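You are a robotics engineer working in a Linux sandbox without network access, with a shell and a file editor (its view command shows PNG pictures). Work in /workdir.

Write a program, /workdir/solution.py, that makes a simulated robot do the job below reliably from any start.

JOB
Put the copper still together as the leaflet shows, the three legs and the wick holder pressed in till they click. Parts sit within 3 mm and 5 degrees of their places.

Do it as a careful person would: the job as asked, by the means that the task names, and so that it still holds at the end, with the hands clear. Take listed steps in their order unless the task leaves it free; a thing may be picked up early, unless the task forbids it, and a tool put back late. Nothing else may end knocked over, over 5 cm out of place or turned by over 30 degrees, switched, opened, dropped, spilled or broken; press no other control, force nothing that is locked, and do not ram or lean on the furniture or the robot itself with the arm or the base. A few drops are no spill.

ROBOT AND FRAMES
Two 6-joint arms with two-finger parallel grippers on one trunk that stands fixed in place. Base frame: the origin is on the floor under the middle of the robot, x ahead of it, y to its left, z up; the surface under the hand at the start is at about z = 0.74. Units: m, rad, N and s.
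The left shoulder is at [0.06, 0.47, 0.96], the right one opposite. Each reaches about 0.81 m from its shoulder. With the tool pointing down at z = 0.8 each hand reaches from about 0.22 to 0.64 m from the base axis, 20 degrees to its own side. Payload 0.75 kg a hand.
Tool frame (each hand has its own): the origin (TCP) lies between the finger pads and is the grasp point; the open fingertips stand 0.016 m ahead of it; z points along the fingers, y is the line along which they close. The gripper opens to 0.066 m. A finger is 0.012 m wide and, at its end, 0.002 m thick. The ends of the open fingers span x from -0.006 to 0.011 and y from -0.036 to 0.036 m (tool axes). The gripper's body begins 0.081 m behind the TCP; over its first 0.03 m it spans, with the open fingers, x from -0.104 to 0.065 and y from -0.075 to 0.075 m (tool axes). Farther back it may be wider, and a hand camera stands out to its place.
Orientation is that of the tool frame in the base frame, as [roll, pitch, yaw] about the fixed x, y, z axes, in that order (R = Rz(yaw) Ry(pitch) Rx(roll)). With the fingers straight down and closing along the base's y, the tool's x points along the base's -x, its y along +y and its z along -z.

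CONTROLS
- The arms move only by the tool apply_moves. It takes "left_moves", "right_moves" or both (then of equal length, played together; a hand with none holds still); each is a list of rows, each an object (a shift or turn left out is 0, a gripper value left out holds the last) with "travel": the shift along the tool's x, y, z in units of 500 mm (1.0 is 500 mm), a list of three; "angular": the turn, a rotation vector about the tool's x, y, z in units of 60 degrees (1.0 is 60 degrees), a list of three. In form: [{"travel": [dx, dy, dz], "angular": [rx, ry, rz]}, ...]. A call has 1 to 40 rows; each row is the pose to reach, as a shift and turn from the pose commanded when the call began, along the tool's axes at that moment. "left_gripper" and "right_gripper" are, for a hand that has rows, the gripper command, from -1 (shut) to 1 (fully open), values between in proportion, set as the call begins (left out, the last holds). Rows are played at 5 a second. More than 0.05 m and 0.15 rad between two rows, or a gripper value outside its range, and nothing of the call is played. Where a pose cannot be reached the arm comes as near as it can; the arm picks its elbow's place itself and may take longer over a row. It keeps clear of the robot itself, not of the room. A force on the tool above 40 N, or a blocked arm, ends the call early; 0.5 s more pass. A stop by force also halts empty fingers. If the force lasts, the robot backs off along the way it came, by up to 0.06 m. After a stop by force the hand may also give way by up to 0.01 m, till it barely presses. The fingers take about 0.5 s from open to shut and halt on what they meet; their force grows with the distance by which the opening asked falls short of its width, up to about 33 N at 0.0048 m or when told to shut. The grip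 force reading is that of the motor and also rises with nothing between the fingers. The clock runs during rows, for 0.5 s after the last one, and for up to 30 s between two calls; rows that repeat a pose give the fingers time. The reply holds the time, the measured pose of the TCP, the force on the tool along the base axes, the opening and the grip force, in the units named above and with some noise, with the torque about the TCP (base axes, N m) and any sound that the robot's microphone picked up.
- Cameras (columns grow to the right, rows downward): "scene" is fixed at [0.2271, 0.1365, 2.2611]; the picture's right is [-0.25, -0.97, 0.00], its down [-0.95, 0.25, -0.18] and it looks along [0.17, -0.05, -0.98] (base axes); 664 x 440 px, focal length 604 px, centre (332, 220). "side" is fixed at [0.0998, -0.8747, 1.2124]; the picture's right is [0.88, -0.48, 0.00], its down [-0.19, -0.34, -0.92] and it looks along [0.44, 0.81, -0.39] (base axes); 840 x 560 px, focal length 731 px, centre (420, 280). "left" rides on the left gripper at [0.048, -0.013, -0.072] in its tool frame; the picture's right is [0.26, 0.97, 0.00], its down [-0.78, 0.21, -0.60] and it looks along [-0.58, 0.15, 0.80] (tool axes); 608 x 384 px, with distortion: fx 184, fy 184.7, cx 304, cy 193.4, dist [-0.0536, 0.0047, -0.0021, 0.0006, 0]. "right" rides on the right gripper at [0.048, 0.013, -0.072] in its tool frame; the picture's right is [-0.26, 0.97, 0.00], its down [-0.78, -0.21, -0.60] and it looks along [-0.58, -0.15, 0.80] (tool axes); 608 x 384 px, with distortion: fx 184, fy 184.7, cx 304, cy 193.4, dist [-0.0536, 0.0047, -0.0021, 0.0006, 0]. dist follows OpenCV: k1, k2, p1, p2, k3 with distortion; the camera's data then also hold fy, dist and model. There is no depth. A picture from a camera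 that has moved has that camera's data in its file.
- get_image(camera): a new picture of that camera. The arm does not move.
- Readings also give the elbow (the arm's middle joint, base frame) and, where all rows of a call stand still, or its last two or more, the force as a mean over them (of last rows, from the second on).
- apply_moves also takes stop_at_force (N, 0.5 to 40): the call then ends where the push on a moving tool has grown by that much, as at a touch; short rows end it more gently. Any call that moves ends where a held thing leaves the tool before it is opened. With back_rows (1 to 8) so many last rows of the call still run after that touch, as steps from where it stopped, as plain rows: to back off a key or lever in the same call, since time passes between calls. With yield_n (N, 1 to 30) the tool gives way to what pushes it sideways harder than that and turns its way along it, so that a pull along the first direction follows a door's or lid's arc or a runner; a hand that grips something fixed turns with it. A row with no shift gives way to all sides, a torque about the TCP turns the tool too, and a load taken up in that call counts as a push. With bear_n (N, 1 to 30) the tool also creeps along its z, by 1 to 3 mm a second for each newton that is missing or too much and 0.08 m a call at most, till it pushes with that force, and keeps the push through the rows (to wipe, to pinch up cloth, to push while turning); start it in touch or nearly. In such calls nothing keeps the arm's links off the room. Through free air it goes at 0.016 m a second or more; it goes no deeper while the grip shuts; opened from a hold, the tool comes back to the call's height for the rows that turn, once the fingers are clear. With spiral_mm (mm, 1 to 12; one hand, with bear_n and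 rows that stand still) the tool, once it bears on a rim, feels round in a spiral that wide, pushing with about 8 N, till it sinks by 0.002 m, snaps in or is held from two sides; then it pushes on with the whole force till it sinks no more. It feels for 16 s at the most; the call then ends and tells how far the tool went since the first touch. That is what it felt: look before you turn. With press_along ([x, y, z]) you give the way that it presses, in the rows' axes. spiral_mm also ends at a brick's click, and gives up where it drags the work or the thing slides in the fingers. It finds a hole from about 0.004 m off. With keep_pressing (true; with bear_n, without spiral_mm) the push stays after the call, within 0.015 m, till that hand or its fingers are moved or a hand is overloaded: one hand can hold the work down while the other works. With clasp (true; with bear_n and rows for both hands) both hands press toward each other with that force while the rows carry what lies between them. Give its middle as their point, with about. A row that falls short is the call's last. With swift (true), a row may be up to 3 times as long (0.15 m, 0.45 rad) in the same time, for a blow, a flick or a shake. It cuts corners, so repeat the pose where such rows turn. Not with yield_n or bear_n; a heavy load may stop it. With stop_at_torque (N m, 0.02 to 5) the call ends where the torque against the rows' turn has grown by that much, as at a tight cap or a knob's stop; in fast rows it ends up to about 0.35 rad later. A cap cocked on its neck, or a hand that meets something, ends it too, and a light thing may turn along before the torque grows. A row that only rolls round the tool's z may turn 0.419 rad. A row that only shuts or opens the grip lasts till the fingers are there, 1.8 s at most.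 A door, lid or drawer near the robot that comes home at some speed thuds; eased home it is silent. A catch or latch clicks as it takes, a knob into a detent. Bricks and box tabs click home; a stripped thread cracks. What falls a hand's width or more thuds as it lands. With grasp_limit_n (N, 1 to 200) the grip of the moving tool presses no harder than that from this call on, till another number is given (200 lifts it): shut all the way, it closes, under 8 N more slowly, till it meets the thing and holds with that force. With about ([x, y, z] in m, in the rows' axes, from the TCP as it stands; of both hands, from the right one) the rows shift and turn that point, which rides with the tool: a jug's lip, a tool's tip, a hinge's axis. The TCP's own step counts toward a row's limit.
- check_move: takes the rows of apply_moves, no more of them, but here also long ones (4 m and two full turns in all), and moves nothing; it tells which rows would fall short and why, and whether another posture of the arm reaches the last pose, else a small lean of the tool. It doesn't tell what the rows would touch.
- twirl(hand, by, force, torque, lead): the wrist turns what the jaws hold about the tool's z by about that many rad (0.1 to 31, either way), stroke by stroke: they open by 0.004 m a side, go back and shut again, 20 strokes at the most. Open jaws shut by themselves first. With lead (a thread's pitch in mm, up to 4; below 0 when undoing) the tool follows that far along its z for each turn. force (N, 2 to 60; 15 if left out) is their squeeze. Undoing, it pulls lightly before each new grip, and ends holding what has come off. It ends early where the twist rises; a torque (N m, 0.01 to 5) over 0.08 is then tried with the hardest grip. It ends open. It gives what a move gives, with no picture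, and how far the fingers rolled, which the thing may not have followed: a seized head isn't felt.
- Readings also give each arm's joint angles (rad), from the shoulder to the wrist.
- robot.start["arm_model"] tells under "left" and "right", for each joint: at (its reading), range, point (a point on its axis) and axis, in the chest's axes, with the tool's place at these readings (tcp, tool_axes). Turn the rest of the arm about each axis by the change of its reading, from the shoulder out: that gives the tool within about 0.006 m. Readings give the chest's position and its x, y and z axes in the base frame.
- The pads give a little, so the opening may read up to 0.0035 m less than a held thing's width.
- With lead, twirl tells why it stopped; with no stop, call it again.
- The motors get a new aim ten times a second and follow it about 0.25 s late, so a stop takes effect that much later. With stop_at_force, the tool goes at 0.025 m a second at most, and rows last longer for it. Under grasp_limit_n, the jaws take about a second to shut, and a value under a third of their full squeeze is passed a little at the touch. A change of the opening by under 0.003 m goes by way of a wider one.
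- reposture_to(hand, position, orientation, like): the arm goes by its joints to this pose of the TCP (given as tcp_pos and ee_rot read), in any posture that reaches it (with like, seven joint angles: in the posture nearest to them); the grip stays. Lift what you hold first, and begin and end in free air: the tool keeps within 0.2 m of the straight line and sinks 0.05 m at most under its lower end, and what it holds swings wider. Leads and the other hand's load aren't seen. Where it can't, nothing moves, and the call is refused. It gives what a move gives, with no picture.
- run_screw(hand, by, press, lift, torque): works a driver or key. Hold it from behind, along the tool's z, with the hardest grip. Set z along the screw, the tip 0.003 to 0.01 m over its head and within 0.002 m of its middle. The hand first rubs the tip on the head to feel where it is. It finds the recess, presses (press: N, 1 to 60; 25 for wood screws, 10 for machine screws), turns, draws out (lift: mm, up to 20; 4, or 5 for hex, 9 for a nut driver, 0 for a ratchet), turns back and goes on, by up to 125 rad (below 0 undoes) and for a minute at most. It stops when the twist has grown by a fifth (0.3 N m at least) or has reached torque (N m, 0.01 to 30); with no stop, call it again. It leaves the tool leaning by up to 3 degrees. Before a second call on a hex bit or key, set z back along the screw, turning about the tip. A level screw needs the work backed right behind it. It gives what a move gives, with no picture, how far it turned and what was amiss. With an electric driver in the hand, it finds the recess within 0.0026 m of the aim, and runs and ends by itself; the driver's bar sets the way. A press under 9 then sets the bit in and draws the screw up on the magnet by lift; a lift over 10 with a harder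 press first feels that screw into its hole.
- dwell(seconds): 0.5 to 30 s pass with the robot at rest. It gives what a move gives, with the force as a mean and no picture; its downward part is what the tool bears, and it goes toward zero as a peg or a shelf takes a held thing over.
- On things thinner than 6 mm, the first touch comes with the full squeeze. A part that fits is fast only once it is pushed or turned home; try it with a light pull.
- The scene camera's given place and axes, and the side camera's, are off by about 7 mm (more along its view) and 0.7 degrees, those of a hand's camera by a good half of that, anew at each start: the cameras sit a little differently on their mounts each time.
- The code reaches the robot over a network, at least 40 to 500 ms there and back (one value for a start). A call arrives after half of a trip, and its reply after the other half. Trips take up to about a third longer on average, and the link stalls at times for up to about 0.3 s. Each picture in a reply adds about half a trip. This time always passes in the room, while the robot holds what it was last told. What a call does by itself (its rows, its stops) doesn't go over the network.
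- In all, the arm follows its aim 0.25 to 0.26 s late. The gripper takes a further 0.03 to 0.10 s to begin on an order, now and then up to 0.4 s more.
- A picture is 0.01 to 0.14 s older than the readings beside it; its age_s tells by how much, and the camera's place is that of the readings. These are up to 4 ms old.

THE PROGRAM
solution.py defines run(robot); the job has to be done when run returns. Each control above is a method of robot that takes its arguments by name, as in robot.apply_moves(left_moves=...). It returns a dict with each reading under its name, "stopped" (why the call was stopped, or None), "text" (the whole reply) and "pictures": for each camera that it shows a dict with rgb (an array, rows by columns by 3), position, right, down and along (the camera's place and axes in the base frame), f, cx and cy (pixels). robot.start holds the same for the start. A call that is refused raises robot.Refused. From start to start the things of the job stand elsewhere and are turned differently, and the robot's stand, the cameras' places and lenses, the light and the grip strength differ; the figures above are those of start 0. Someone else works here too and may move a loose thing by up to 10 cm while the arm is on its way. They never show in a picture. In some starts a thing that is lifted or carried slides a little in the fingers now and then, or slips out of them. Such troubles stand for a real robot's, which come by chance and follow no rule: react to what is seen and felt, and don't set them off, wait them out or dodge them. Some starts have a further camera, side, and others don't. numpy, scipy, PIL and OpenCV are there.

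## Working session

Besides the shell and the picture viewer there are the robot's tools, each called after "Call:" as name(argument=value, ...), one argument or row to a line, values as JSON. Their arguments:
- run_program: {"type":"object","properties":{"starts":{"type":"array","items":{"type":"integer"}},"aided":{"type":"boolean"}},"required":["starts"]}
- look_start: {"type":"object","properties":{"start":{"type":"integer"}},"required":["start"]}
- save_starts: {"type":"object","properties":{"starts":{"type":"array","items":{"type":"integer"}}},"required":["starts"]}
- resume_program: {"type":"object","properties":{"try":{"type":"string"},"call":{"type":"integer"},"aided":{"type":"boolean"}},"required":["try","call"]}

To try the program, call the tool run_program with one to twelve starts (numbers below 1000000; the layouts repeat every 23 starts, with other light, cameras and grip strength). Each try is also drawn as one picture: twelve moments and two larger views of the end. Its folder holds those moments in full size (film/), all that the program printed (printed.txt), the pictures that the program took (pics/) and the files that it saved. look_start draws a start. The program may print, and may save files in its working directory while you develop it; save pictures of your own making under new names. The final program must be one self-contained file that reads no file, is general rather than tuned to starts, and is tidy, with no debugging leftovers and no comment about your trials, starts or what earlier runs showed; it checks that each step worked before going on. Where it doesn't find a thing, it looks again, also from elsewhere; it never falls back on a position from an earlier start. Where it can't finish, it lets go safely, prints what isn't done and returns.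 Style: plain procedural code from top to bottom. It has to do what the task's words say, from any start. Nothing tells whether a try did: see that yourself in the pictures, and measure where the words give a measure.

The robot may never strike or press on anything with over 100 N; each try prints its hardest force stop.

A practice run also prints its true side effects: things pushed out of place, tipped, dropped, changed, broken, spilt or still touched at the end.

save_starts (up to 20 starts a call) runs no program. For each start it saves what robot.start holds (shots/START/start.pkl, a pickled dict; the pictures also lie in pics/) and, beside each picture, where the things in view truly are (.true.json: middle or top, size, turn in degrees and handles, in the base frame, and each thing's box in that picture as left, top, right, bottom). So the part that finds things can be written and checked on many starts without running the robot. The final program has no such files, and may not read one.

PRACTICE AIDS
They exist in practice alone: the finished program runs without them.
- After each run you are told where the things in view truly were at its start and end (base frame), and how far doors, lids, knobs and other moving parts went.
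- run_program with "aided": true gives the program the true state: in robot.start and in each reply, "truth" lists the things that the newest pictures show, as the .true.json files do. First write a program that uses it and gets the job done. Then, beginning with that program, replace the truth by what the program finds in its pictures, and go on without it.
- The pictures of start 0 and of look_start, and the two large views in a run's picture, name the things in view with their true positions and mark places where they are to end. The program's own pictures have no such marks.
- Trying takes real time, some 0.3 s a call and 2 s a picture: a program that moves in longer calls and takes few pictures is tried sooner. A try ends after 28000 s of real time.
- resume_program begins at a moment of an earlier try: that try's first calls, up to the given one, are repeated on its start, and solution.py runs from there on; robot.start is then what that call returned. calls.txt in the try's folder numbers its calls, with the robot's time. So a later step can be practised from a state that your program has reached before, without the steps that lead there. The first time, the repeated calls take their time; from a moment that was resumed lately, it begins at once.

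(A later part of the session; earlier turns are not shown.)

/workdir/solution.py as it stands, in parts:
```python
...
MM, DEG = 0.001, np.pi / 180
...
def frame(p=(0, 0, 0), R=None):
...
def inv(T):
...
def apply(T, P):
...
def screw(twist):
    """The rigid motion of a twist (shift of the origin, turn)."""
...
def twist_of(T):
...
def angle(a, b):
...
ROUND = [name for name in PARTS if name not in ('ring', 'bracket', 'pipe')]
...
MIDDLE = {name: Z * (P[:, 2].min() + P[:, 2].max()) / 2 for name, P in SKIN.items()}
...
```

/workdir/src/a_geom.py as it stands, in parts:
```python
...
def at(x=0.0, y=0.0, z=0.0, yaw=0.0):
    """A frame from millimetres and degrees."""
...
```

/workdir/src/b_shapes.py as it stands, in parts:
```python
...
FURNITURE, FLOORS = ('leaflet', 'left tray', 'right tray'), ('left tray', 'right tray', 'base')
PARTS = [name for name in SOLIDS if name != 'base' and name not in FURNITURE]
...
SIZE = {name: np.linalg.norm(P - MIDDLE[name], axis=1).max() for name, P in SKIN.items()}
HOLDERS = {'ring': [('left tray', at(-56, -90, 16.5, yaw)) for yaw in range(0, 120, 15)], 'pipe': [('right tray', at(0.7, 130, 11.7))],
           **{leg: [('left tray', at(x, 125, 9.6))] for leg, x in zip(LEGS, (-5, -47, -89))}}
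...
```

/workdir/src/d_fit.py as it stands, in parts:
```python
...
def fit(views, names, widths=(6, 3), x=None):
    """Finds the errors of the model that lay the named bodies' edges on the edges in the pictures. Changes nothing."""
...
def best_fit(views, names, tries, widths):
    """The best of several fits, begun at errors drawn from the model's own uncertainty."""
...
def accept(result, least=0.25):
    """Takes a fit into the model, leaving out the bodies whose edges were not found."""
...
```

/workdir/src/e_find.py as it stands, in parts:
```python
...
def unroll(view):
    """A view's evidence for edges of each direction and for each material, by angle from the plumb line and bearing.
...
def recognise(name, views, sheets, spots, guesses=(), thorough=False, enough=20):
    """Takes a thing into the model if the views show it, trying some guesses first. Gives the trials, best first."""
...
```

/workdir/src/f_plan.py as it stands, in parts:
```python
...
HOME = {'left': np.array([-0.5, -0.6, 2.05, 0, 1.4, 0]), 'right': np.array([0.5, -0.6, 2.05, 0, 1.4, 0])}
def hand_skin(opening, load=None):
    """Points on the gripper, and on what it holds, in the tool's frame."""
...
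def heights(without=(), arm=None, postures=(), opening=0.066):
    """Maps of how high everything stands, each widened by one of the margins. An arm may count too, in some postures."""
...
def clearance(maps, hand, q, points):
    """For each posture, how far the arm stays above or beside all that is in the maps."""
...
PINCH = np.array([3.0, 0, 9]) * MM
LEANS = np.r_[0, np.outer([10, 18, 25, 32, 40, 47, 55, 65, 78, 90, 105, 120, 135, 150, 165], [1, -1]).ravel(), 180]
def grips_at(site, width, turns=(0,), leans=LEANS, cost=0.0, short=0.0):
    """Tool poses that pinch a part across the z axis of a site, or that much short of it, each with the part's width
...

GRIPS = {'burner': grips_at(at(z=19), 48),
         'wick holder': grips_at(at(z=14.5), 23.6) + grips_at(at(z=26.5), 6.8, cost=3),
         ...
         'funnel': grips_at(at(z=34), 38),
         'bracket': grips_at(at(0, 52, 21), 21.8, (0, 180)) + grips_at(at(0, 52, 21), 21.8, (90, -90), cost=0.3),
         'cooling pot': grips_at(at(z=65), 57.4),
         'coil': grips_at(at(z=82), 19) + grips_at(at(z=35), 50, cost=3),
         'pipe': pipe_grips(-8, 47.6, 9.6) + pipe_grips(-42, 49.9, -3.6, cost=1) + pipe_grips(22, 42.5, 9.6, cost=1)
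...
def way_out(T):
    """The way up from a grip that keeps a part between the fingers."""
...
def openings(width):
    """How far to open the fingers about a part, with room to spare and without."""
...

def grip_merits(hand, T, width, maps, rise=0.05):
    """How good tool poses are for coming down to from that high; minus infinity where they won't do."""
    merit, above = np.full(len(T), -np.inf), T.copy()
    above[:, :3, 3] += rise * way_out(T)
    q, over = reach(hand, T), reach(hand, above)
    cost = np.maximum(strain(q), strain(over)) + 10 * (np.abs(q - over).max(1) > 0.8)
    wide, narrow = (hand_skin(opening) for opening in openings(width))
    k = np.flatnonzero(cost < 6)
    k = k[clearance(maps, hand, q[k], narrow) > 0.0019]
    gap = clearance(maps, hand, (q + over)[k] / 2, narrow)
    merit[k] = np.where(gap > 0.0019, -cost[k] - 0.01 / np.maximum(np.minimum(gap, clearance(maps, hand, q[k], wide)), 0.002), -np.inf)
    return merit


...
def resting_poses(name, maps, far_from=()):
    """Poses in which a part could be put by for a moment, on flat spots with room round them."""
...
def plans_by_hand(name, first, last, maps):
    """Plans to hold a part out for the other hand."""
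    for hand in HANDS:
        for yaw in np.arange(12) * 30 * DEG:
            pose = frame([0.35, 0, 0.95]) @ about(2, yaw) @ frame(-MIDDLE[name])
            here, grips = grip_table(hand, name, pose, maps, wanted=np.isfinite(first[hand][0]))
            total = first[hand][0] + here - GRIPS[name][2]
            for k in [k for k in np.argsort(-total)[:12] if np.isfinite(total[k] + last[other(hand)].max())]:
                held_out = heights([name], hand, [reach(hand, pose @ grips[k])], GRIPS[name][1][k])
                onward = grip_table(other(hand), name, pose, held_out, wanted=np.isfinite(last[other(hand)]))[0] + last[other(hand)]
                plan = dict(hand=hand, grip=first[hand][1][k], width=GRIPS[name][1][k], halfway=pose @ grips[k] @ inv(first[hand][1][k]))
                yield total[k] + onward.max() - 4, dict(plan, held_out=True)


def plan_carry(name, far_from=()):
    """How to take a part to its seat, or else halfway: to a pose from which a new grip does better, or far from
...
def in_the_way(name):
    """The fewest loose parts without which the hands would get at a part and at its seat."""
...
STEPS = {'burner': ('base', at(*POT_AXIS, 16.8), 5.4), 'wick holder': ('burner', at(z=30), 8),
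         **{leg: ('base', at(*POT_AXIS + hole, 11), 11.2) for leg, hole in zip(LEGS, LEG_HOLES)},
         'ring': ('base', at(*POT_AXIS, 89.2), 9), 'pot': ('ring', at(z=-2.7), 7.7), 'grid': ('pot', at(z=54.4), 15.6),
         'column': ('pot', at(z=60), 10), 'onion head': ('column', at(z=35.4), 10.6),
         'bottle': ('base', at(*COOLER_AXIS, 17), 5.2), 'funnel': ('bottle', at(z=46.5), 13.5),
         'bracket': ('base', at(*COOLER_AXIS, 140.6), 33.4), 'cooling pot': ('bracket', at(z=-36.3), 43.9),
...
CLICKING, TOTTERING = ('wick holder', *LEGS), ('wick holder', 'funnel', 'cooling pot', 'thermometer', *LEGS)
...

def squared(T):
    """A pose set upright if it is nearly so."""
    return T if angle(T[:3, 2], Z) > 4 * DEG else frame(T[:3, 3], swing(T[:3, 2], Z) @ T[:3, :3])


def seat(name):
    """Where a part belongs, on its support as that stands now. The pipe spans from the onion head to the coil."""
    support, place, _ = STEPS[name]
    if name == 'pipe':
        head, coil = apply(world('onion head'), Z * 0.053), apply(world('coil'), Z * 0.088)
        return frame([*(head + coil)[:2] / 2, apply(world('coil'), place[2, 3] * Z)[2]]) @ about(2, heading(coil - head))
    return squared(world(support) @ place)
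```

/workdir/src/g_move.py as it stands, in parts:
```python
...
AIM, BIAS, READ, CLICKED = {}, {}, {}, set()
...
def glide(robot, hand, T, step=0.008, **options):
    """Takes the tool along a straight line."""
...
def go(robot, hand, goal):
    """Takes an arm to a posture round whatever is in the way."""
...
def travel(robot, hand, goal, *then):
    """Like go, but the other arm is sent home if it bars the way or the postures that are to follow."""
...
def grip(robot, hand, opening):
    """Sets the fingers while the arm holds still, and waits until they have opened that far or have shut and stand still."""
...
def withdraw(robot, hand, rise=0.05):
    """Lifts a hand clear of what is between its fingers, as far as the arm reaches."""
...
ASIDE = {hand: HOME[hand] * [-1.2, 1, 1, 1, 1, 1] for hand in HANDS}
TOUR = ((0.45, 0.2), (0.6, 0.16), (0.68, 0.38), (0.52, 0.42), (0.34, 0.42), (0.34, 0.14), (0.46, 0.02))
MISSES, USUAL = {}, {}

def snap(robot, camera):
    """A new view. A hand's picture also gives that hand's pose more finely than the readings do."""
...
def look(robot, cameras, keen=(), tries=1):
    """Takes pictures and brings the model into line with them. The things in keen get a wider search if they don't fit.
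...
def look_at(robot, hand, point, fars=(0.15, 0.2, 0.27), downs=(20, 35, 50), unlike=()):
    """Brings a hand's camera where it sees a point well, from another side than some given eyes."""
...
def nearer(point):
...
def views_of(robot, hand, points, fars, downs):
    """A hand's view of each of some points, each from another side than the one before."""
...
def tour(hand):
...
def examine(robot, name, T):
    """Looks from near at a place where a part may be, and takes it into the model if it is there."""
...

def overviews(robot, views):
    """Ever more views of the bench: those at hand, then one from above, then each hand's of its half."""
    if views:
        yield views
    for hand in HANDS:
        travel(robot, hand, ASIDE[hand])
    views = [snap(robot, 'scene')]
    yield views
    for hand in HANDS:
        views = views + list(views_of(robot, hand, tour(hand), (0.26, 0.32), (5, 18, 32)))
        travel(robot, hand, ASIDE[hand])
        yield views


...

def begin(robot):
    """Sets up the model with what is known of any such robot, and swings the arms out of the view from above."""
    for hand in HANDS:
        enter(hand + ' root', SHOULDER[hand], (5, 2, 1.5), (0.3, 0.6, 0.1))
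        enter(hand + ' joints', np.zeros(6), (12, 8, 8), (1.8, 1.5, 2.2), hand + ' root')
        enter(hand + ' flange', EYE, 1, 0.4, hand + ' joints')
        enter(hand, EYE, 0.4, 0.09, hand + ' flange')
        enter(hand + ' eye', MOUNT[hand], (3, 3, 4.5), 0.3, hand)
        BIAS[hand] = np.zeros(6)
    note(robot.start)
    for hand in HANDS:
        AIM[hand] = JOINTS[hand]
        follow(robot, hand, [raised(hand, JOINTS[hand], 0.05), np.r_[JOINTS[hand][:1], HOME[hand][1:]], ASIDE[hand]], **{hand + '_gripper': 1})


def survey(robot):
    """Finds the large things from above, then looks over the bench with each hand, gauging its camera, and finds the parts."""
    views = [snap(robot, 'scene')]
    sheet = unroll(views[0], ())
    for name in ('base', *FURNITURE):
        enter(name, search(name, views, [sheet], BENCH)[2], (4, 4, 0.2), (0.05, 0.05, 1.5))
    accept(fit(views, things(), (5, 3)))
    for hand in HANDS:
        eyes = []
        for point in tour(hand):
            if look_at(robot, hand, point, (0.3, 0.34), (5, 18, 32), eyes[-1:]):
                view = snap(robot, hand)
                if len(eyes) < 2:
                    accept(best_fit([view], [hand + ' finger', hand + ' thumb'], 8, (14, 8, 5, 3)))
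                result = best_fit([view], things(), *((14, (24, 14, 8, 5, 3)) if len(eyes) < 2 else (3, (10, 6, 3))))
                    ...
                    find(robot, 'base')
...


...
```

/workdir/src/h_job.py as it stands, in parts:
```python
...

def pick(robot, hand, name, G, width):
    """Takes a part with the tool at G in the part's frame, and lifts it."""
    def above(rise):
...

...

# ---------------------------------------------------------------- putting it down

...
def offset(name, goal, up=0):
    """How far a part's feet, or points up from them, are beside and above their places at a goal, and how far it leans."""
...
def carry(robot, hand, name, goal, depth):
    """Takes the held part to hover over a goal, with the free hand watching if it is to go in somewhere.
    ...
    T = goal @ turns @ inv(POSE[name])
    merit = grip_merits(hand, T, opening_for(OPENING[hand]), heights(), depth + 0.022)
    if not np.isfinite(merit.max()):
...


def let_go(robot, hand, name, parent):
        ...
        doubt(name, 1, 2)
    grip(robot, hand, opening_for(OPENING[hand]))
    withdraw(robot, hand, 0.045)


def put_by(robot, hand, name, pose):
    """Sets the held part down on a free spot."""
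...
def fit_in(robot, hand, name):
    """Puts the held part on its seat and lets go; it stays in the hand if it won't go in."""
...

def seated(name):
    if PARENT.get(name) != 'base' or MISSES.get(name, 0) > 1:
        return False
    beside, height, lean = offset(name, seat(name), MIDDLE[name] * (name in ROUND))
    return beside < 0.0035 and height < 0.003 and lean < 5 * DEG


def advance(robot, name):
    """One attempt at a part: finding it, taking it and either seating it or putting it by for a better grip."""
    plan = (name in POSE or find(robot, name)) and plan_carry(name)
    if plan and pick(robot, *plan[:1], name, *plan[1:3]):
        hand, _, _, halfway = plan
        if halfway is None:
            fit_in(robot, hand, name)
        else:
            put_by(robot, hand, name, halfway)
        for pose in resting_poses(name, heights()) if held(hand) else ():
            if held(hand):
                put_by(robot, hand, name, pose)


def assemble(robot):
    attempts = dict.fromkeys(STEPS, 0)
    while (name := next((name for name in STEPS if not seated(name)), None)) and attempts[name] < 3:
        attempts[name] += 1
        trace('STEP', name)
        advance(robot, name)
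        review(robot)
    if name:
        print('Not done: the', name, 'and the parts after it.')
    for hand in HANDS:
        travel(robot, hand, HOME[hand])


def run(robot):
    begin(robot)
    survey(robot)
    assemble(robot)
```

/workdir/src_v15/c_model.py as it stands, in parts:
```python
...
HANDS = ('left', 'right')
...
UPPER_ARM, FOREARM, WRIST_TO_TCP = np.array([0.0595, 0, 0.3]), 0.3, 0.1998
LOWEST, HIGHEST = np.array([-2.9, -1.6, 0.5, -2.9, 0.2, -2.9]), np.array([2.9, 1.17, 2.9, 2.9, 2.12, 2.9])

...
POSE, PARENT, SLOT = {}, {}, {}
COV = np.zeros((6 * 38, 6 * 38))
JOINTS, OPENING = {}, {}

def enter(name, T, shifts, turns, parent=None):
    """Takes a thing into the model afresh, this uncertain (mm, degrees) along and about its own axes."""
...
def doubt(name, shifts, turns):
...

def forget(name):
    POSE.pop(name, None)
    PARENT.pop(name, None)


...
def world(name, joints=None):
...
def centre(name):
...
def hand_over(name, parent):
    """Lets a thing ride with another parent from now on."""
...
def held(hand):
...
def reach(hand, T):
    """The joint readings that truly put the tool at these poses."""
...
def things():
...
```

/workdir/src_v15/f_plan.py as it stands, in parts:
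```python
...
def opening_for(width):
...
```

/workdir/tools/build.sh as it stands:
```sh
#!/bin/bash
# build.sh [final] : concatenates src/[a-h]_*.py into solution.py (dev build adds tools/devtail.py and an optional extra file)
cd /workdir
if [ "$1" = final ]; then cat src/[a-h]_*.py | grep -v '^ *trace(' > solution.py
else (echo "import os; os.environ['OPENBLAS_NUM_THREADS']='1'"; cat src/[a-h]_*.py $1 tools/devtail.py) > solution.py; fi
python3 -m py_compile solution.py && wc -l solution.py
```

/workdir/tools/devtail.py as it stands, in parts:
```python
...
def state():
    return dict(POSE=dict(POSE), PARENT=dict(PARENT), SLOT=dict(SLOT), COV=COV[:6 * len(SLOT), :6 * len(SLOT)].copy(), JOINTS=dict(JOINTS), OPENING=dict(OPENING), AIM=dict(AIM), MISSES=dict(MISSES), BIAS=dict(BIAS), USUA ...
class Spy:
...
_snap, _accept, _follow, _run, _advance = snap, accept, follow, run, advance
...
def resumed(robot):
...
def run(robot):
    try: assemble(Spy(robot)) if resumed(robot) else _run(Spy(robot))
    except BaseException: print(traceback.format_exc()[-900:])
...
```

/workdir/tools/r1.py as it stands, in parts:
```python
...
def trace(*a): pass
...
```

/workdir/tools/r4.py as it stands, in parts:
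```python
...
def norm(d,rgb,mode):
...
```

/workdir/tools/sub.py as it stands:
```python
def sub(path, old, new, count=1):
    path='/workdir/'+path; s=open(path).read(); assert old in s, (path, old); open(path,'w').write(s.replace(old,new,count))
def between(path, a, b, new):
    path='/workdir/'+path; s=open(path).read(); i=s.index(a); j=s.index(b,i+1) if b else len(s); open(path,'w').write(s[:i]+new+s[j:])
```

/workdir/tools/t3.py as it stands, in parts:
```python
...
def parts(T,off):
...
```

```bash
cd /workdir/tools; export OPENBLAS_NUM_THREADS=1; cat f1.py; python3 - <<'E'
from sub import *
sub('src/c_model.py',"np.array([-2.9, -1.6, 0.5, -2.9, 0.2, -2.9]), np.array([2.9, 1.17, 2.9, 2.9, 2.12, 2.9])","np.array([-2.9, -1.6, 0.42, -2.9, 0.13, -2.9]), np.array([2.9, 1.205, 2.9, 2.9, 2.12, 2.9])")
sub('src/f_plan.py',"GRIPS = {'burner': grips_at(at(z=19), 48),","""GRIPS = {'burner': grips_at(at(z=19), 48) + grips_at(at(z=24), 48, leans=FAR_LEANS, cost=1, short=4)
         + grips_at(at(z=38), 22, leans=FAR_LEANS, cost=2, short=1),""")
sub('src/f_plan.py',"""180]

""","""180]
FAR_LEANS = np.outer([40, 44, 48, 52, 56, 60], [1, -1]).ravel()

""")
sub('src/f_plan.py',"""+ grips_at(at(0, 52, 21), 21.8, (90, -90), cost=0.3),""","""+ grips_at(at(0, 52, 21), 21.8, (90, -90), cost=0.3)
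         + grips_at(at(0, 52, 24), 30.8, (45, 135, 225, 315), FAR_LEANS, cost=3)
         + sum((grips_at(at(yaw=a) @ at(0, 32.9, 7.6), 6.2, (0, 180), LEANS[:13], cost=5) for a in (-65, -40, 40, 65)), []),""")
E
python3 p2.py tru_2:bracket tru_18:bracket tru_16:burner 2>&1 | cut -c1-250; python3 p1.py tru_2 tru_18 tru_16
```

```text
from core import *
def scene_of(s):
    if '_' in s:
        R=readlog(s);restore(R['V'][1][3]);v=getview(R,1);tr=R['V'][1][4]
    else:
        st=pickle.load(open(f'/workdir/shots/{s}/start.pkl','rb'));boot(st);p=st['pictures']['scene']
        enter('scene eye', camera_pose(p), (5, 5, 8), 0.6);v=make_view('scene',p);tr=json.load(open(f'/workdir/shots/{s}/pics/000_scene.true.json'))
        tr=tr['things'] if isinstance(tr,dict) else tr
    return v,{t['name']:t for t in tr or []}
if __name__=='__main__':
  ims=[];lab=[]
  for s in sys.argv[2:]:
    v,tr=scene_of(s);sheet=unroll(v);out=[]
    for name in ('base',*FURNITURE):
        e,m,T=ranked(search(name,[v],[sheet],BENCH))[0];enter(name,T,(4,4,.2),(.05,.05,1.5));out.append(f"{e:3.0f} {m:.2f}")
    err=[]
    for n,t,p in (('base','still base',(0,0,0)),('left tray','stand leg',(-89,125,0)),('right tray','swan neck pipe',(0,130,0))):
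        err.append(round(np.linalg.norm(apply(world(n),np.array(p)*MM)[:2]-tr[t]['centre'][:2])*1000) if t in tr else None)
    print(s,out,err,'leaflet',(world('leaflet')[:2,3]*1000).round(),round(heading(world('leaflet')[:3,0])/DEG),flush=True)
    ims.append(drawn(v));lab.append(s)
  mont(ims,5,sys.argv[1],380,lab)
tru_2:bracket [ 0.36 -0.08  0.76] axis [0. 0. 1.] leans [0, 10, 10, 18, 18, 25, 25, 32, 32, 40, 40, 47, 47, 55, 55, 65, 65, 78, 78, 90]
   left first poses 202 reach 71 above 71 easy 71 best gaps [22.11 21.21 21.21] good grips [ 0  1  2  3  4  5  6  7  8  9 10 20 21 22 23 24 25 26 27 28]
   left last poses 202 reach 30 above 25 easy 25 best gaps [2.   2.   0.77] good grips [120 203]
   right first poses 202 reach 148 above 148 easy 147 best gaps [21.21 21.21 21.21] good grips [ 0  1  2  3  4  5  7  9 11 13 20 21 22 23 24 25 26 28 40 41]
   right last poses 202 reach 19 above 13 easy 13 best gaps [18. 18. 10.] good grips [ 56  81 109 111 113 134 136 138 158 159 167 168 176]
tru_18:bracket [ 0.36 -0.14  0.76] axis [0. 0. 1.] leans [0, 10, 10, 18, 18, 25, 25, 32, 32, 40, 40, 47, 47, 55, 55, 65, 65, 78, 78, 90]
   left first poses 202 reach 35 above 35 easy 35 best gaps [17.13 17.11 16.21] good grips [ 11  13  15  30  32  91  93  95  97  99 101 116 118 120 122]
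   left last poses 202 reach 22 above 17 easy 17 best gaps [ 6.    0.38 -2.8 ] good grips [56]
   right first poses 202 reach 148 above 147 easy 145 best gaps [17.13 17.11 16.21] good grips [ 0  1  2  3  4  5  6  7  8  9 10 20 21 22 23 24 25 26 27 28]
   right last poses 202 reach 15 above 12 easy 12 best gaps [18. 18. 18.] good grips [109 111 113 136 138 148 149 158 159 167 168 176]
tru_16:burner [0.78 0.31 0.76] axis [0. 0. 1.] leans [0, 10, 10, 18, 18, 25, 25, 32, 32, 40, 40, 47, 47, 55, 55, 65, 65, 78, 78, 90]
   left first poses 1404 reach 36 above 33 easy 32 best gaps [-14.91 -24.3  -45.29] good grips []
   left last poses 1404 reach 395 above 390 easy 383 best gaps [26.48 26.48 26.48] good grips [ 3  4  5  6  7  8  9 10 11 12 13 15 32 33 34 35 36 37 38 39]
   right first poses 1404 reach 0 above 0 easy 0 best gaps [-1000.] good grips []
   right last poses 1404 reach 24 above 24 easy 24 best gaps [18.   16.98 14.33] good grips [13 38 39 40 41 47 48 49]
2 12s bracke r-9
18 10s bracke r-12>(0.39,0.01,0) r-8
16 30s burner blocked by ['first leg'] l-9>(0.34,-0.08,0) l-10
```

```bash
cd /workdir/tools; export OPENBLAS_NUM_THREADS=1; python3 f1.py /workdir/v/a.png 017_start{0,1,7,9,10,12,13,14,15,17,20} 016_start19 016_start5 2>&1 | cut -c1-200; cat r1.py r2.py | head -70
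```

```text
017_start0 [' 16 0.64', ' 33 0.70', ' 14 0.61', ' 20 0.75'] [15, 18, 19] leaflet [679.  72.] -84
017_start1 [' 12 0.54', ' 30 0.72', ' 12 0.60', ' 14 0.66'] [8, 10, 5] leaflet [682.  96.] -96
017_start7 [' 16 0.63', ' 32 0.71', ' 14 0.69', ' 17 0.68'] [5, 9, 4] leaflet [659. -69.] -89
017_start9 [' 18 0.65', ' 37 0.69', ' 13 0.58', ' 19 0.69'] [5, 2, 8] leaflet [689.  61.] -95
017_start10 [' 20 0.72', ' 33 0.74', ' 15 0.64', ' 18 0.73'] [13, 22, 15] leaflet [629.  47.] -86
017_start12 [' 20 0.72', ' 29 0.66', ' 13 0.57', ' 15 0.58'] [10, 9, 11] leaflet [691.   8.] -87
017_start13 [' 17 0.68', ' 27 0.72', ' 16 0.64', ' 11 0.65'] [9, 12, 5] leaflet [731.  48.] -99
017_start14 [' 15 0.62', ' 36 0.74', '  9 0.49', ' 14 0.66'] [14, 17, 22] leaflet [677.   8.] -90
017_start15 [' 21 0.73', ' 37 0.73', ' 10 0.55', ' 16 0.61'] [11, 14, 10] leaflet [677.   9.] -91
017_start17 [' 18 0.69', ' 31 0.67', ' 15 0.65', '  9 0.54'] [6, 6, 1] leaflet [684. 212.] -93
017_start20 [' 19 0.72', ' 30 0.73', ' 16 0.66', ' 18 0.78'] [13, 11, 13] leaflet [701. 134.] -92
016_start19 [' 18 0.72', ' 34 0.87', ' 16 0.61', ' 20 0.70'] [11, 10, 9] leaflet [675.  64.] -91
016_start5 [' 15 0.67', ' 28 0.69', ' 19 0.67', ' 13 0.70'] [12, 14, 7] leaflet [692. 100.] -83
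# r1.py runs... : offline recognition of the survey; stores the state in /tmp/rec_RUN.pkl
from core import *
def trace(*a): pass
import core; core.trace=trace
def tourviews(R):
    sc=[i for i in sorted(R['V']) if R['V'][i][2]['eye']=='scene eye']
    last=sc[1];restore(R['V'][last][3]);views=[getview(R,last)]+[getview(R,i) for i in range(2,last)]
    return views,{FULL[t['name']]:t for t in R['V'][last][4] or [] if t['name'] in FULL}
def report(tr,ev):
    out=[];ns=[n for n in ('ring','pot','column','onion head','bottle','bracket','cooling pot','pipe','grid') if n in POSE and n in tr]
    A=np.array([tr[n]['centre'] for n in ns]);B=np.array([apply(world(n),MIDDLE[n]+(Y*0.0135 if n=='bracket' else 0)) for n in ns]);ok=np.linalg.norm(A-B,axis=1)<0.025;A,B=A[ok],B[ok]
    def f(p):
        w=1/(np.linalg.norm(A-p,axis=1)+0.05)**2;return np.array(p)+w@(B-A)/w.sum()
    for n in PARTS:
        if n in LEGS or n not in tr:
            if n not in POSE or ev[n][0]<25: out.append(f'{n[:7]}:{ev[n]}')
            continue
        t=tr[n]
        if n not in POSE: out.append(f"{n[:6]}:MISSING{ev[n]}");continue
        c=apply(world(n),MIDDLE[n]+(Y*0.0135 if n=='bracket' else 0));d=np.linalg.norm(c-f(t['centre']))*1000;dt=angle(world(n)[:3,2],Z)/DEG-t.get('tilt',0)
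        if d>9 or abs(dt)>7 or ev[n][0]<25: out.append(f"{n[:6]}:{'BAD ' if d>9 or abs(dt)>7 else ''}{d:.0f}mm {dt:.0f}d {ev[n]}")
    return out
if __name__=='__main__':
  for r in sys.argv[1:]:
    R=readlog(r);views,tr=tourviews(R);t0=time.process_time();ev={}
    def tr_(k,n,*a): ev[n]=a
    core.trace=tr_
    core.sort_out(views)
    print(r,f'{time.process_time()-t0:.0f}s',[(n[:5],ev.get(n)) for n in FURNITURE[1:] if ev.get(n,(0,))[0]<60],report(tr,ev),flush=True)
    pickle.dump(dict(POSE=dict(POSE),PARENT=dict(PARENT),SLOT=dict(SLOT),COV=COV[:6*len(SLOT),:6*len(SLOT)].copy(),JOINTS=dict(JOINTS),OPENING=dict(OPENING)),open(f'/tmp/rec_{r}.pkl','wb'))
# r2.py runs... : completes the recognised state from the truth -> /tmp/gt_RUN.pkl ; prints evidence at the true poses
from r1 import *
def mid(n,T=None): return apply(world(n) if T is None else T,MIDDLE[n]+(Y*0.0135 if n=='bracket' else 0))
def aligned(tr):
    ns=[n for n in ('ring','pot','column','onion head','bottle','bracket','cooling pot','pipe','grid') if n in POSE and n in tr]
    A=np.array([tr[n]['centre'] for n in ns]);B=np.array([mid(n) for n in ns]);ok=np.linalg.norm(A-B,axis=1)<0.025;A,B=A[ok],B[ok]
    def f(p):
        w=1/(np.linalg.norm(A-p,axis=1)+0.05)**2;return np.array(p)+w@(B-A)/w.sum()
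    return f
def closeups(R):
    out={};lines=open(R['dir']+'/trace.txt').read().split('\n')
    st=[(int(l.split()[1][1:]),l.split('CLOSE ')[1]) for l in lines if 'CLOSE' in l]
    for (p,n),(p2,_) in zip(st,st[1:]+[(max(R['V']),0)]): out[n]=[getview(R,i) for i in range(p+1,p2+1)]
    return out
def savestate(path): pickle.dump(dict(POSE=dict(POSE),PARENT=dict(PARENT),SLOT=dict(SLOT),COV=COV[:6*len(SLOT),:6*len(SLOT)].copy(),JOINTS=dict(JOINTS),OPENING=dict(OPENING)),open(path,'wb'))
if __name__=='__main__':
  ims=[];lab=[]
  for r in sys.argv[2:]:
    R=readlog(r);views,tr=tourviews(R);restore(pickle.load(open(f'/tmp/rec_{r}.pkl','rb')));f=aligned(tr);C=closeups(R);out=[]
    for leg in LEGS:
        if leg not in POSE:
            e,m,T=try_pose(leg,world('left tray')@HOLDERS[leg][0][1],views);out.append(f'{leg} {e:.0f} {m:.2f}');enter(leg,T,1,1)
    for n in ('burner','coil','grid','funnel','thermometer','wick holder'):
        c=f(tr[n]['centre']);tilt=tr[n].get('tilt',0)*DEG;miss=n not in POSE or np.linalg.norm(mid(n)-c)>0.01;forget(n)
        e,m,T=max((try_pose(n,frame(c)@about(2,yaw*DEG)@about(0,tilt)@frame(-MIDDLE[n]),views+C.get(n,[])) for yaw in (range(0,360,30) if tilt>0.1 else [0])),key=lambda t:t[0])
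        e,m,_=try_pose(n,T,views);enter(n,T,1,1);ce=colour_evidence(views,n);s=f"{n[:4]}{'!'*int(miss)} {e-ce:.0f}+{ce:.0f}"
        if n in C:
            e,m,_=try_pose(n,T,C[n]);enter(n,T,1,1);ce=colour_evidence(C[n],n);s+=f"/{e-ce:.0f}+{ce:.0f}"
        out.append(s)
        if miss:
            near=sorted(views[1:],key=lambda v:np.linalg.norm(posed(v)['T'][:3,3]-c))
            for v in [views[0]]+near[:2]+C.get(n,[])[:1]: ims.append(drawn(v,names=['x'],scale=160,box=(mid(n),0.1)));lab.append(r[9:]+n[:4])
    print(r[9:],' | '.join(out),flush=True);savestate(f'/tmp/gt_{r}.pkl')
  mont(ims,8,sys.argv[1],160,lab)
```

```bash
cd /workdir/tools; python3 - <<'E'
from sub import *
between('src/g_move.py','def overviews(','def begin(','''def overviews(robot, views, hands):
    """Ever more views of the bench: those at hand, then one from above, then each hand's of its half."""
    if views:
        yield views
    for hand in hands:
        travel(robot, hand, ASIDE[hand])
    views = [snap(robot, 'scene')]
    yield views
    for hand in hands:
        views = views + list(views_of(robot, hand, tour(hand), (0.26, 0.32), (5, 18, 32)))
        travel(robot, hand, ASIDE[hand])
        yield views


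def find(robot, name, views=()):
    """Looks for a thing anew all over the bench, and for a part from near wherever it seems to be."""
    riders, tried = {part: POSE[part] for part in things() if PARENT[part] == name}, []
    for lost in (*riders, name):
        forget(lost)
    MISSES[name] = 0
    for views in overviews(robot, views, HANDS[::-1] if LAST_SEEN.get(name, Y)[1] < 0 else HANDS):
        sheets = [unroll(view) for view in views]
        if name not in PARTS:
            recognise(name, views, sheets, BENCH, enough=10 if len(views) == 1 else 30)
        for evidence, _, T in ranked(search(name, views, sheets, BENCH, True)) if name in PARTS else ():
            if name not in POSE and evidence > 0 and sum(np.linalg.norm(T[:3, 3] - P) < 0.04 for P in tried) < 1 + (evidence > 10):
                tried += [T[:3, 3]] * (1 + (len(views) > 1))
                trace('examine', name, evidence, T[:3, 3] * 1000, len(views))
                examine(robot, name, T)
        if name in POSE:
            for part, T in riders.items():
                enter(part, T, 1, 1, name)
            return True
    return False


def confirm(robot, name):
    """Looks from two sides, if need be, whether a thing is where the model has it."""
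    point, eyes = centre(name), []
    fars, downs = ((0.15, 0.2, 0.27), (20, 35, 50, 65)) if name in PARTS else ((0.26, 0.32), (5, 18, 32))
    for _ in range(2):
        if look_at(robot, nearer(point), point, fars, downs, eyes):
            eyes.append(world(nearer(point) + ' eye')[:3, 3])
            if look(robot, [nearer(point)], [name]).get(name, 0) > 0.33:
                return True
    return False


def review(robot):
    """Takes a closer look at the things whose edges were missed, and looks for those that are gone."""
    for name in things():
        if name in POSE and MISSES.get(name, 0) > (name in PARTS):
            trace('review', name, MISSES[name])
            place = POSE[name], 1, 1, PARENT[name]
            if not confirm(robot, name) and find(robot, name):
                DONE.discard(name)
            elif name not in POSE and (name in DONE or name in FURNITURE):
                enter(name, *place)  # it is nowhere else, so it is taken to be hidden
            MISSES[name] = 0


''')
between('src/g_move.py','def survey(',None,'''def gauge_camera(robot, hand):
    """Looks over a hand's half of the bench, and learns from the large things how its arm and camera are off."""
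    views, eyes = [], []
    for point in tour(hand):
        if look_at(robot, hand, point, (0.3, 0.34), (5, 18, 32), eyes):
            view = snap(robot, hand)
            if len(views) < 2:
                accept(best_fit([view], [hand + ' finger', hand + ' thumb'], 8, (14, 8, 5, 3)))
            result = best_fit([view], things(), *((14, (24, 14, 8, 5, 3)) if len(views) < 2 else (3, (10, 6, 3))))
            trace('tour', hand, {k: round(v, 2) for k, v in result['match'].items()})
            if result['match'].get('base', 1) < 0.3 and result['count']['base'] > 90:
                find(robot, 'base')
                result = best_fit([view], things(), 14, (24, 14, 8, 5, 3))
            accept(result)
            views.append(view)
            eyes = [world(hand + ' eye', view['joints'])[:3, 3]]
    travel(robot, hand, ASIDE[hand])
    return views


def survey(robot):
    """Finds the large things from above, looks over the bench with each hand, and finds the parts."""
    views = [snap(robot, 'scene')]
    sheets = [unroll(views[0])]
    for name in ('base', *FURNITURE):
        evidence, _, T = ranked(search(name, views, sheets, BENCH))[0]
        if evidence > 4:
            enter(name, T, (4, 4, 0.2), (0.05, 0.05, 1.5))
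    accept(fit(views, things(), (5, 3)))
    views = gauge_camera(robot, 'left') + gauge_camera(robot, 'right') + [snap(robot, 'scene')]
    sort_out(views)
    for name in ('base', *PARTS):
        if name not in POSE:
            find(robot, name, views)


def sort_out(views):
    sheets = [unroll(view) for view in views]
    for name in FURNITURE[1:]:
        guesses = [world(name) @ at(x, y) for x, y in ((0, 0), (9, 0), (-9, 0), (0, 9), (0, -9)) if name in POSE]
        recognise(name, views, sheets, BENCH, guesses)
    for name in sorted(PARTS, key=lambda part: (part not in HOLDERS, -SIZE[part])):
        recognise(name, views, sheets, BENCH, [world(tray) @ T for tray, T in HOLDERS.get(name, ()) if tray in POSE])
''')
sub('src/g_move.py',"MISSES, USUAL = {}, {}","MISSES, USUAL, DONE = {}, {}, set()")
sub('src/c_model.py',"JOINTS, OPENING = {}, {}","JOINTS, OPENING, LAST_SEEN = {}, {}, {}")
sub('src/c_model.py',"""def forget(name):
    POSE.pop(name, None)
""","""def forget(name):
    POSE.pop(name, None)
""")
E
grep -n "forget(" /workdir/src/*.py
```

```text
/workdir/src/c_model.py:63:def forget(name):
/workdir/src/e_find.py:185:    forget(name)
/workdir/src/e_find.py:211:    forget(name)
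/workdir/src/g_move.py:39:            forget(held(hand))
/workdir/src/g_move.py:229:        forget(lost)
```

```bash
cd /workdir/tools; python3 - <<'E'
from sub import *
sub('src/c_model.py',"JOINTS, OPENING, LAST_SEEN = {}, {}, {}","JOINTS, OPENING = {}, {}")
sub('src/g_move.py',"overviews(robot, views, HANDS[::-1] if LAST_SEEN.get(name, Y)[1] < 0 else HANDS)","overviews(robot, views)")
sub('src/g_move.py',"def overviews(robot, views, hands):","def overviews(robot, views):")
sub('src/g_move.py',"for hand in hands:","for hand in HANDS:",2)
sub('src/f_plan.py','''def squared(T):
    """A pose set upright if it is nearly so."""
    return T if angle(T[:3, 2], Z) > 4 * DEG else''','''def squared(T, within=4):
    """A pose set upright if it is so within some degrees."""
    return T if angle(T[:3, 2], Z) > within * DEG else''')
sub('src/f_plan.py',"return squared(world(support) @ place)","return squared(world(support) @ place, 90)")
sub('src/f_plan.py','''def grip_merits(''','''def opening_at(hand, q, name, width):
    """The wider of the two openings, if there is room for it in that posture."""
    wide, narrow = openings(width)
    return wide if clearance(heights([name]), hand, q[None], hand_skin(wide))[0] > 0.003 else narrow


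def grip_merits(''')
between('src/h_job.py','def pick(','# ---------------------------------------------------------------- putting it down','''def pick(robot, name, plan):
    """Takes a part as planned, from where it rests or from the other hand, and lifts it."""
    hand, G, width = plan['hand'], plan['grip'], plan['width']
    giver = PARENT[name] in HANDS and PARENT[name]

    def above(rise):
        T = squared(world(name)) @ G
        T[:3, 3] = apply(world(name), apply(G, PINCH)) - T[:3, :3] @ PINCH + rise * way_out(T)
        return T

    def miss():
        return twist_of(frame(-PINCH) @ inv(world(hand)) @ above(0) @ frame(PINCH))

    over, down = reach(hand, above(0.05)), reach(hand, above(0))
    opening = opening_at(hand, down, name, width)
    grip(robot, hand, opening)
    if not (go(robot, hand, over) if giver else travel(robot, hand, over, down)) or name not in POSE:
        return False
    if PARENT[name] == 'base':
        hand_over(name, None)
    doubt(name, 1, 1.5)
    match = look(robot, [hand], [name], 3).get(name, 0)
    trace('pick', name, match, miss() * 1000)
    if match < 0.3:
        MISSES[name] = 2
        return False
    glide(robot, hand, above(0.024))
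    for attempt in range(4):
        match = look(robot, [hand], [name]).get(name, 0)
        if name not in POSE:
            return False
        trace('pick', name, match, miss() * 1000)
        if attempt == 3 or np.all(np.abs(miss()[:3]) < [1.3 * MM, 1.3 * MM, 1.6 * MM]):
            break
        glide(robot, hand, above(0))
    in_hand = frame(PINCH) @ screw(miss() * [1, 0, 1, 0, 1, 0]) @ frame(-PINCH) @ inv(G)
    reply = grip(robot, hand, 0)
    trace('shut', OPENING[hand] * 1000, reply[hand + '_grip_force'])
    if abs(OPENING[hand] - width + 0.0012) > 0.004:
        grip(robot, hand, opening)
        withdraw(robot, hand)
        if name in POSE:
            doubt(name, 2, 4)
        return False
    enter(name, in_hand, 1, 2, hand)
    CLICKED.discard(name)
    if giver:
        grip(robot, giver, openings(OPENING[giver])[0])
        withdraw(robot, giver)
        go(robot, giver, HOME[giver])
    else:
        withdraw(robot, hand)
    if held(hand):
        match = look(robot, [hand], [name], 3).get(name, 0)
        trace('lifted', OPENING[hand] * 1000, match, twist_of(frame(-PINCH) @ POSE[name] @ inv(in_hand) @ frame(PINCH)) * 1000)
    return held(hand) == name


''')
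sub('src/h_job.py',"grip_merits(hand, T, opening_for(OPENING[hand]), heights(), depth + 0.022)","grip_merits(hand, T, OPENING[hand], heights(), depth + 0.022)")
sub('src/h_job.py',"    grip(robot, hand, opening_for(OPENING[hand]))\n    withdraw(robot, hand, 0.045)","    grip(robot, hand, opening_at(hand, JOINTS[hand], name, OPENING[hand] + 0.0012))\n    withdraw(robot, hand, 0.045)")
between('src/h_job.py','def seated(',None,'''def seated(name):
    """Whether a part sits as the leaflet shows, by the latest pictures."""
    if PARENT.get(name) != 'base' or MISSES.get(name, 0) > 1 or name in CLICKING and name not in CLICKED:
        return False
    beside, height, lean = offset(name, seat(name), MIDDLE[name] * (name in ROUND))
    return beside < 0.0035 and height < 0.003 and lean < 5 * DEG


def set_down(robot, hand):
    """Puts by whatever a hand still holds."""
    name = held(hand)
    for pose in resting_poses(name, heights()) if name else ():
        if held(hand):
            put_by(robot, hand, name, pose)


def advance(robot, name):
    """One move toward seating a part: clearing the way, putting it by or holding it out for a better grip, or seating it."""
    if name not in POSE and not find(robot, name):
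        return
    plan = plan_carry(name)
    if plan is None and PARENT[name] not in HANDS:
        for blocker in in_the_way(name):
            if plan is None and (plan := plan_carry(blocker, [centre(name), seat(name)[:3, 3]])):
                name = blocker
    if plan and pick(robot, name, plan):
        if plan['halfway'] is None:
            fit_in(robot, plan['hand'], name)
        elif not plan.get('held_out'):
            put_by(robot, plan['hand'], name, plan['halfway'])
        elif carry(robot, plan['hand'], name, frame(-0.022 * Z) @ plan['halfway'], 0):
            return
    for hand in HANDS:
        set_down(robot, hand)
    if name not in POSE:
        withdraw(robot, plan['hand'])
    elif seated(name):
        DONE.add(name)


def inspect(robot):
    """Looks the whole still over from several sides."""
    for name in DONE:
        doubt(name, 0.7, 1)
    for hand, top, middle in (('left', 'onion head', 'burner'), ('right', 'coil', 'bottle')):
        for name in (middle, top):
            if name in POSE and look_at(robot, hand, centre(name), (0.2, 0.25, 0.3), (50, 60, 70)):
                look(robot, [hand], tries=3)
        travel(robot, hand, HOME[hand])
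    for name in STEPS:
        trace('FINAL', name, name in DONE and np.array(offset(name, seat(name))) * [1000, 1000, 57.3], MISSES.get(name), USUAL.get(name))


def assemble(robot):
    """Works through the steps in their order, with a limited number of moves for each."""
    moves = dict.fromkeys(STEPS, 0)
    while 'base' in POSE and (name := next((name for name in STEPS if name not in DONE), None)) and moves[name] < 9:
        moves[name] += 1
        trace('STEP', name)
        advance(robot, name)
        if len(DONE) == len(STEPS):
            inspect(robot)
        if not any(map(held, HANDS)):
            review(robot)


def run(robot):
    begin(robot)
    survey(robot)
    assemble(robot)
    finish(robot)


def finish(robot):
    """Leaves the hands empty and clear, and tells what isn't done."""
    for hand in HANDS:
        set_down(robot, hand)
        travel(robot, hand, HOME[hand])
    if left := [name for name in STEPS if name not in DONE]:
        print('Not in place:', ', '.join(left))
''')
sub('tools/devtail.py',"CLICKED=set(CLICKED))","CLICKED=set(CLICKED), DONE=set(DONE))")
sub('tools/devtail.py',"try: assemble(Spy(robot)) if resumed(robot) else _run(Spy(robot))","try: (assemble(Spy(robot)), finish(Spy(robot))) if resumed(robot) else _run(Spy(robot))")
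E
cd /workdir; tools/build.sh; python3 -m pyflakes solution.py 2>&1 | head
```

```text
2002 solution.py
python3.13: No module named pyflakes
```

```bash
cd /workdir/tools; python3 - <<'E'
from sub import *
sub('src/h_job.py',"if PARENT.get(name) != 'base' or MISSES","if name not in POSE or PARENT[name] in HANDS or MISSES")
sub('src/h_job.py','''    if name not in POSE and not find(robot, name):
        return
    plan = plan_carry(name)''','''    plan = plan_carry(name)''')
sub('src/h_job.py','''    if name not in POSE:
        withdraw(robot, plan['hand'])
    elif seated(name):
        DONE.add(name)
''','''    if plan and name not in POSE:
        withdraw(robot, plan['hand'])
    review(robot)
''')
between('src/h_job.py','    moves = dict.fromkeys','def run(','''    moves = dict.fromkeys(STEPS, 0)
    while 'base' in POSE and (name := next((name for name in STEPS if name not in DONE), None)) and moves[name] < 12:
        moves[name] += 1
        if seated(name):
            hand_over(name, 'base')
            DONE.add(name)
            if len(DONE) == len(STEPS):
                inspect(robot)
        elif name in POSE:
            trace('STEP', name)
            advance(robot, name)
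        elif not find(robot, name):
            moves[name] += 5


''')
sub('src/h_job.py','''        travel(robot, hand, HOME[hand])
    for name in STEPS:''','''        travel(robot, hand, HOME[hand])
    review(robot)
    for name in STEPS:''')
E
cd /workdir; tools/build.sh
```

```text
2004 solution.py
```

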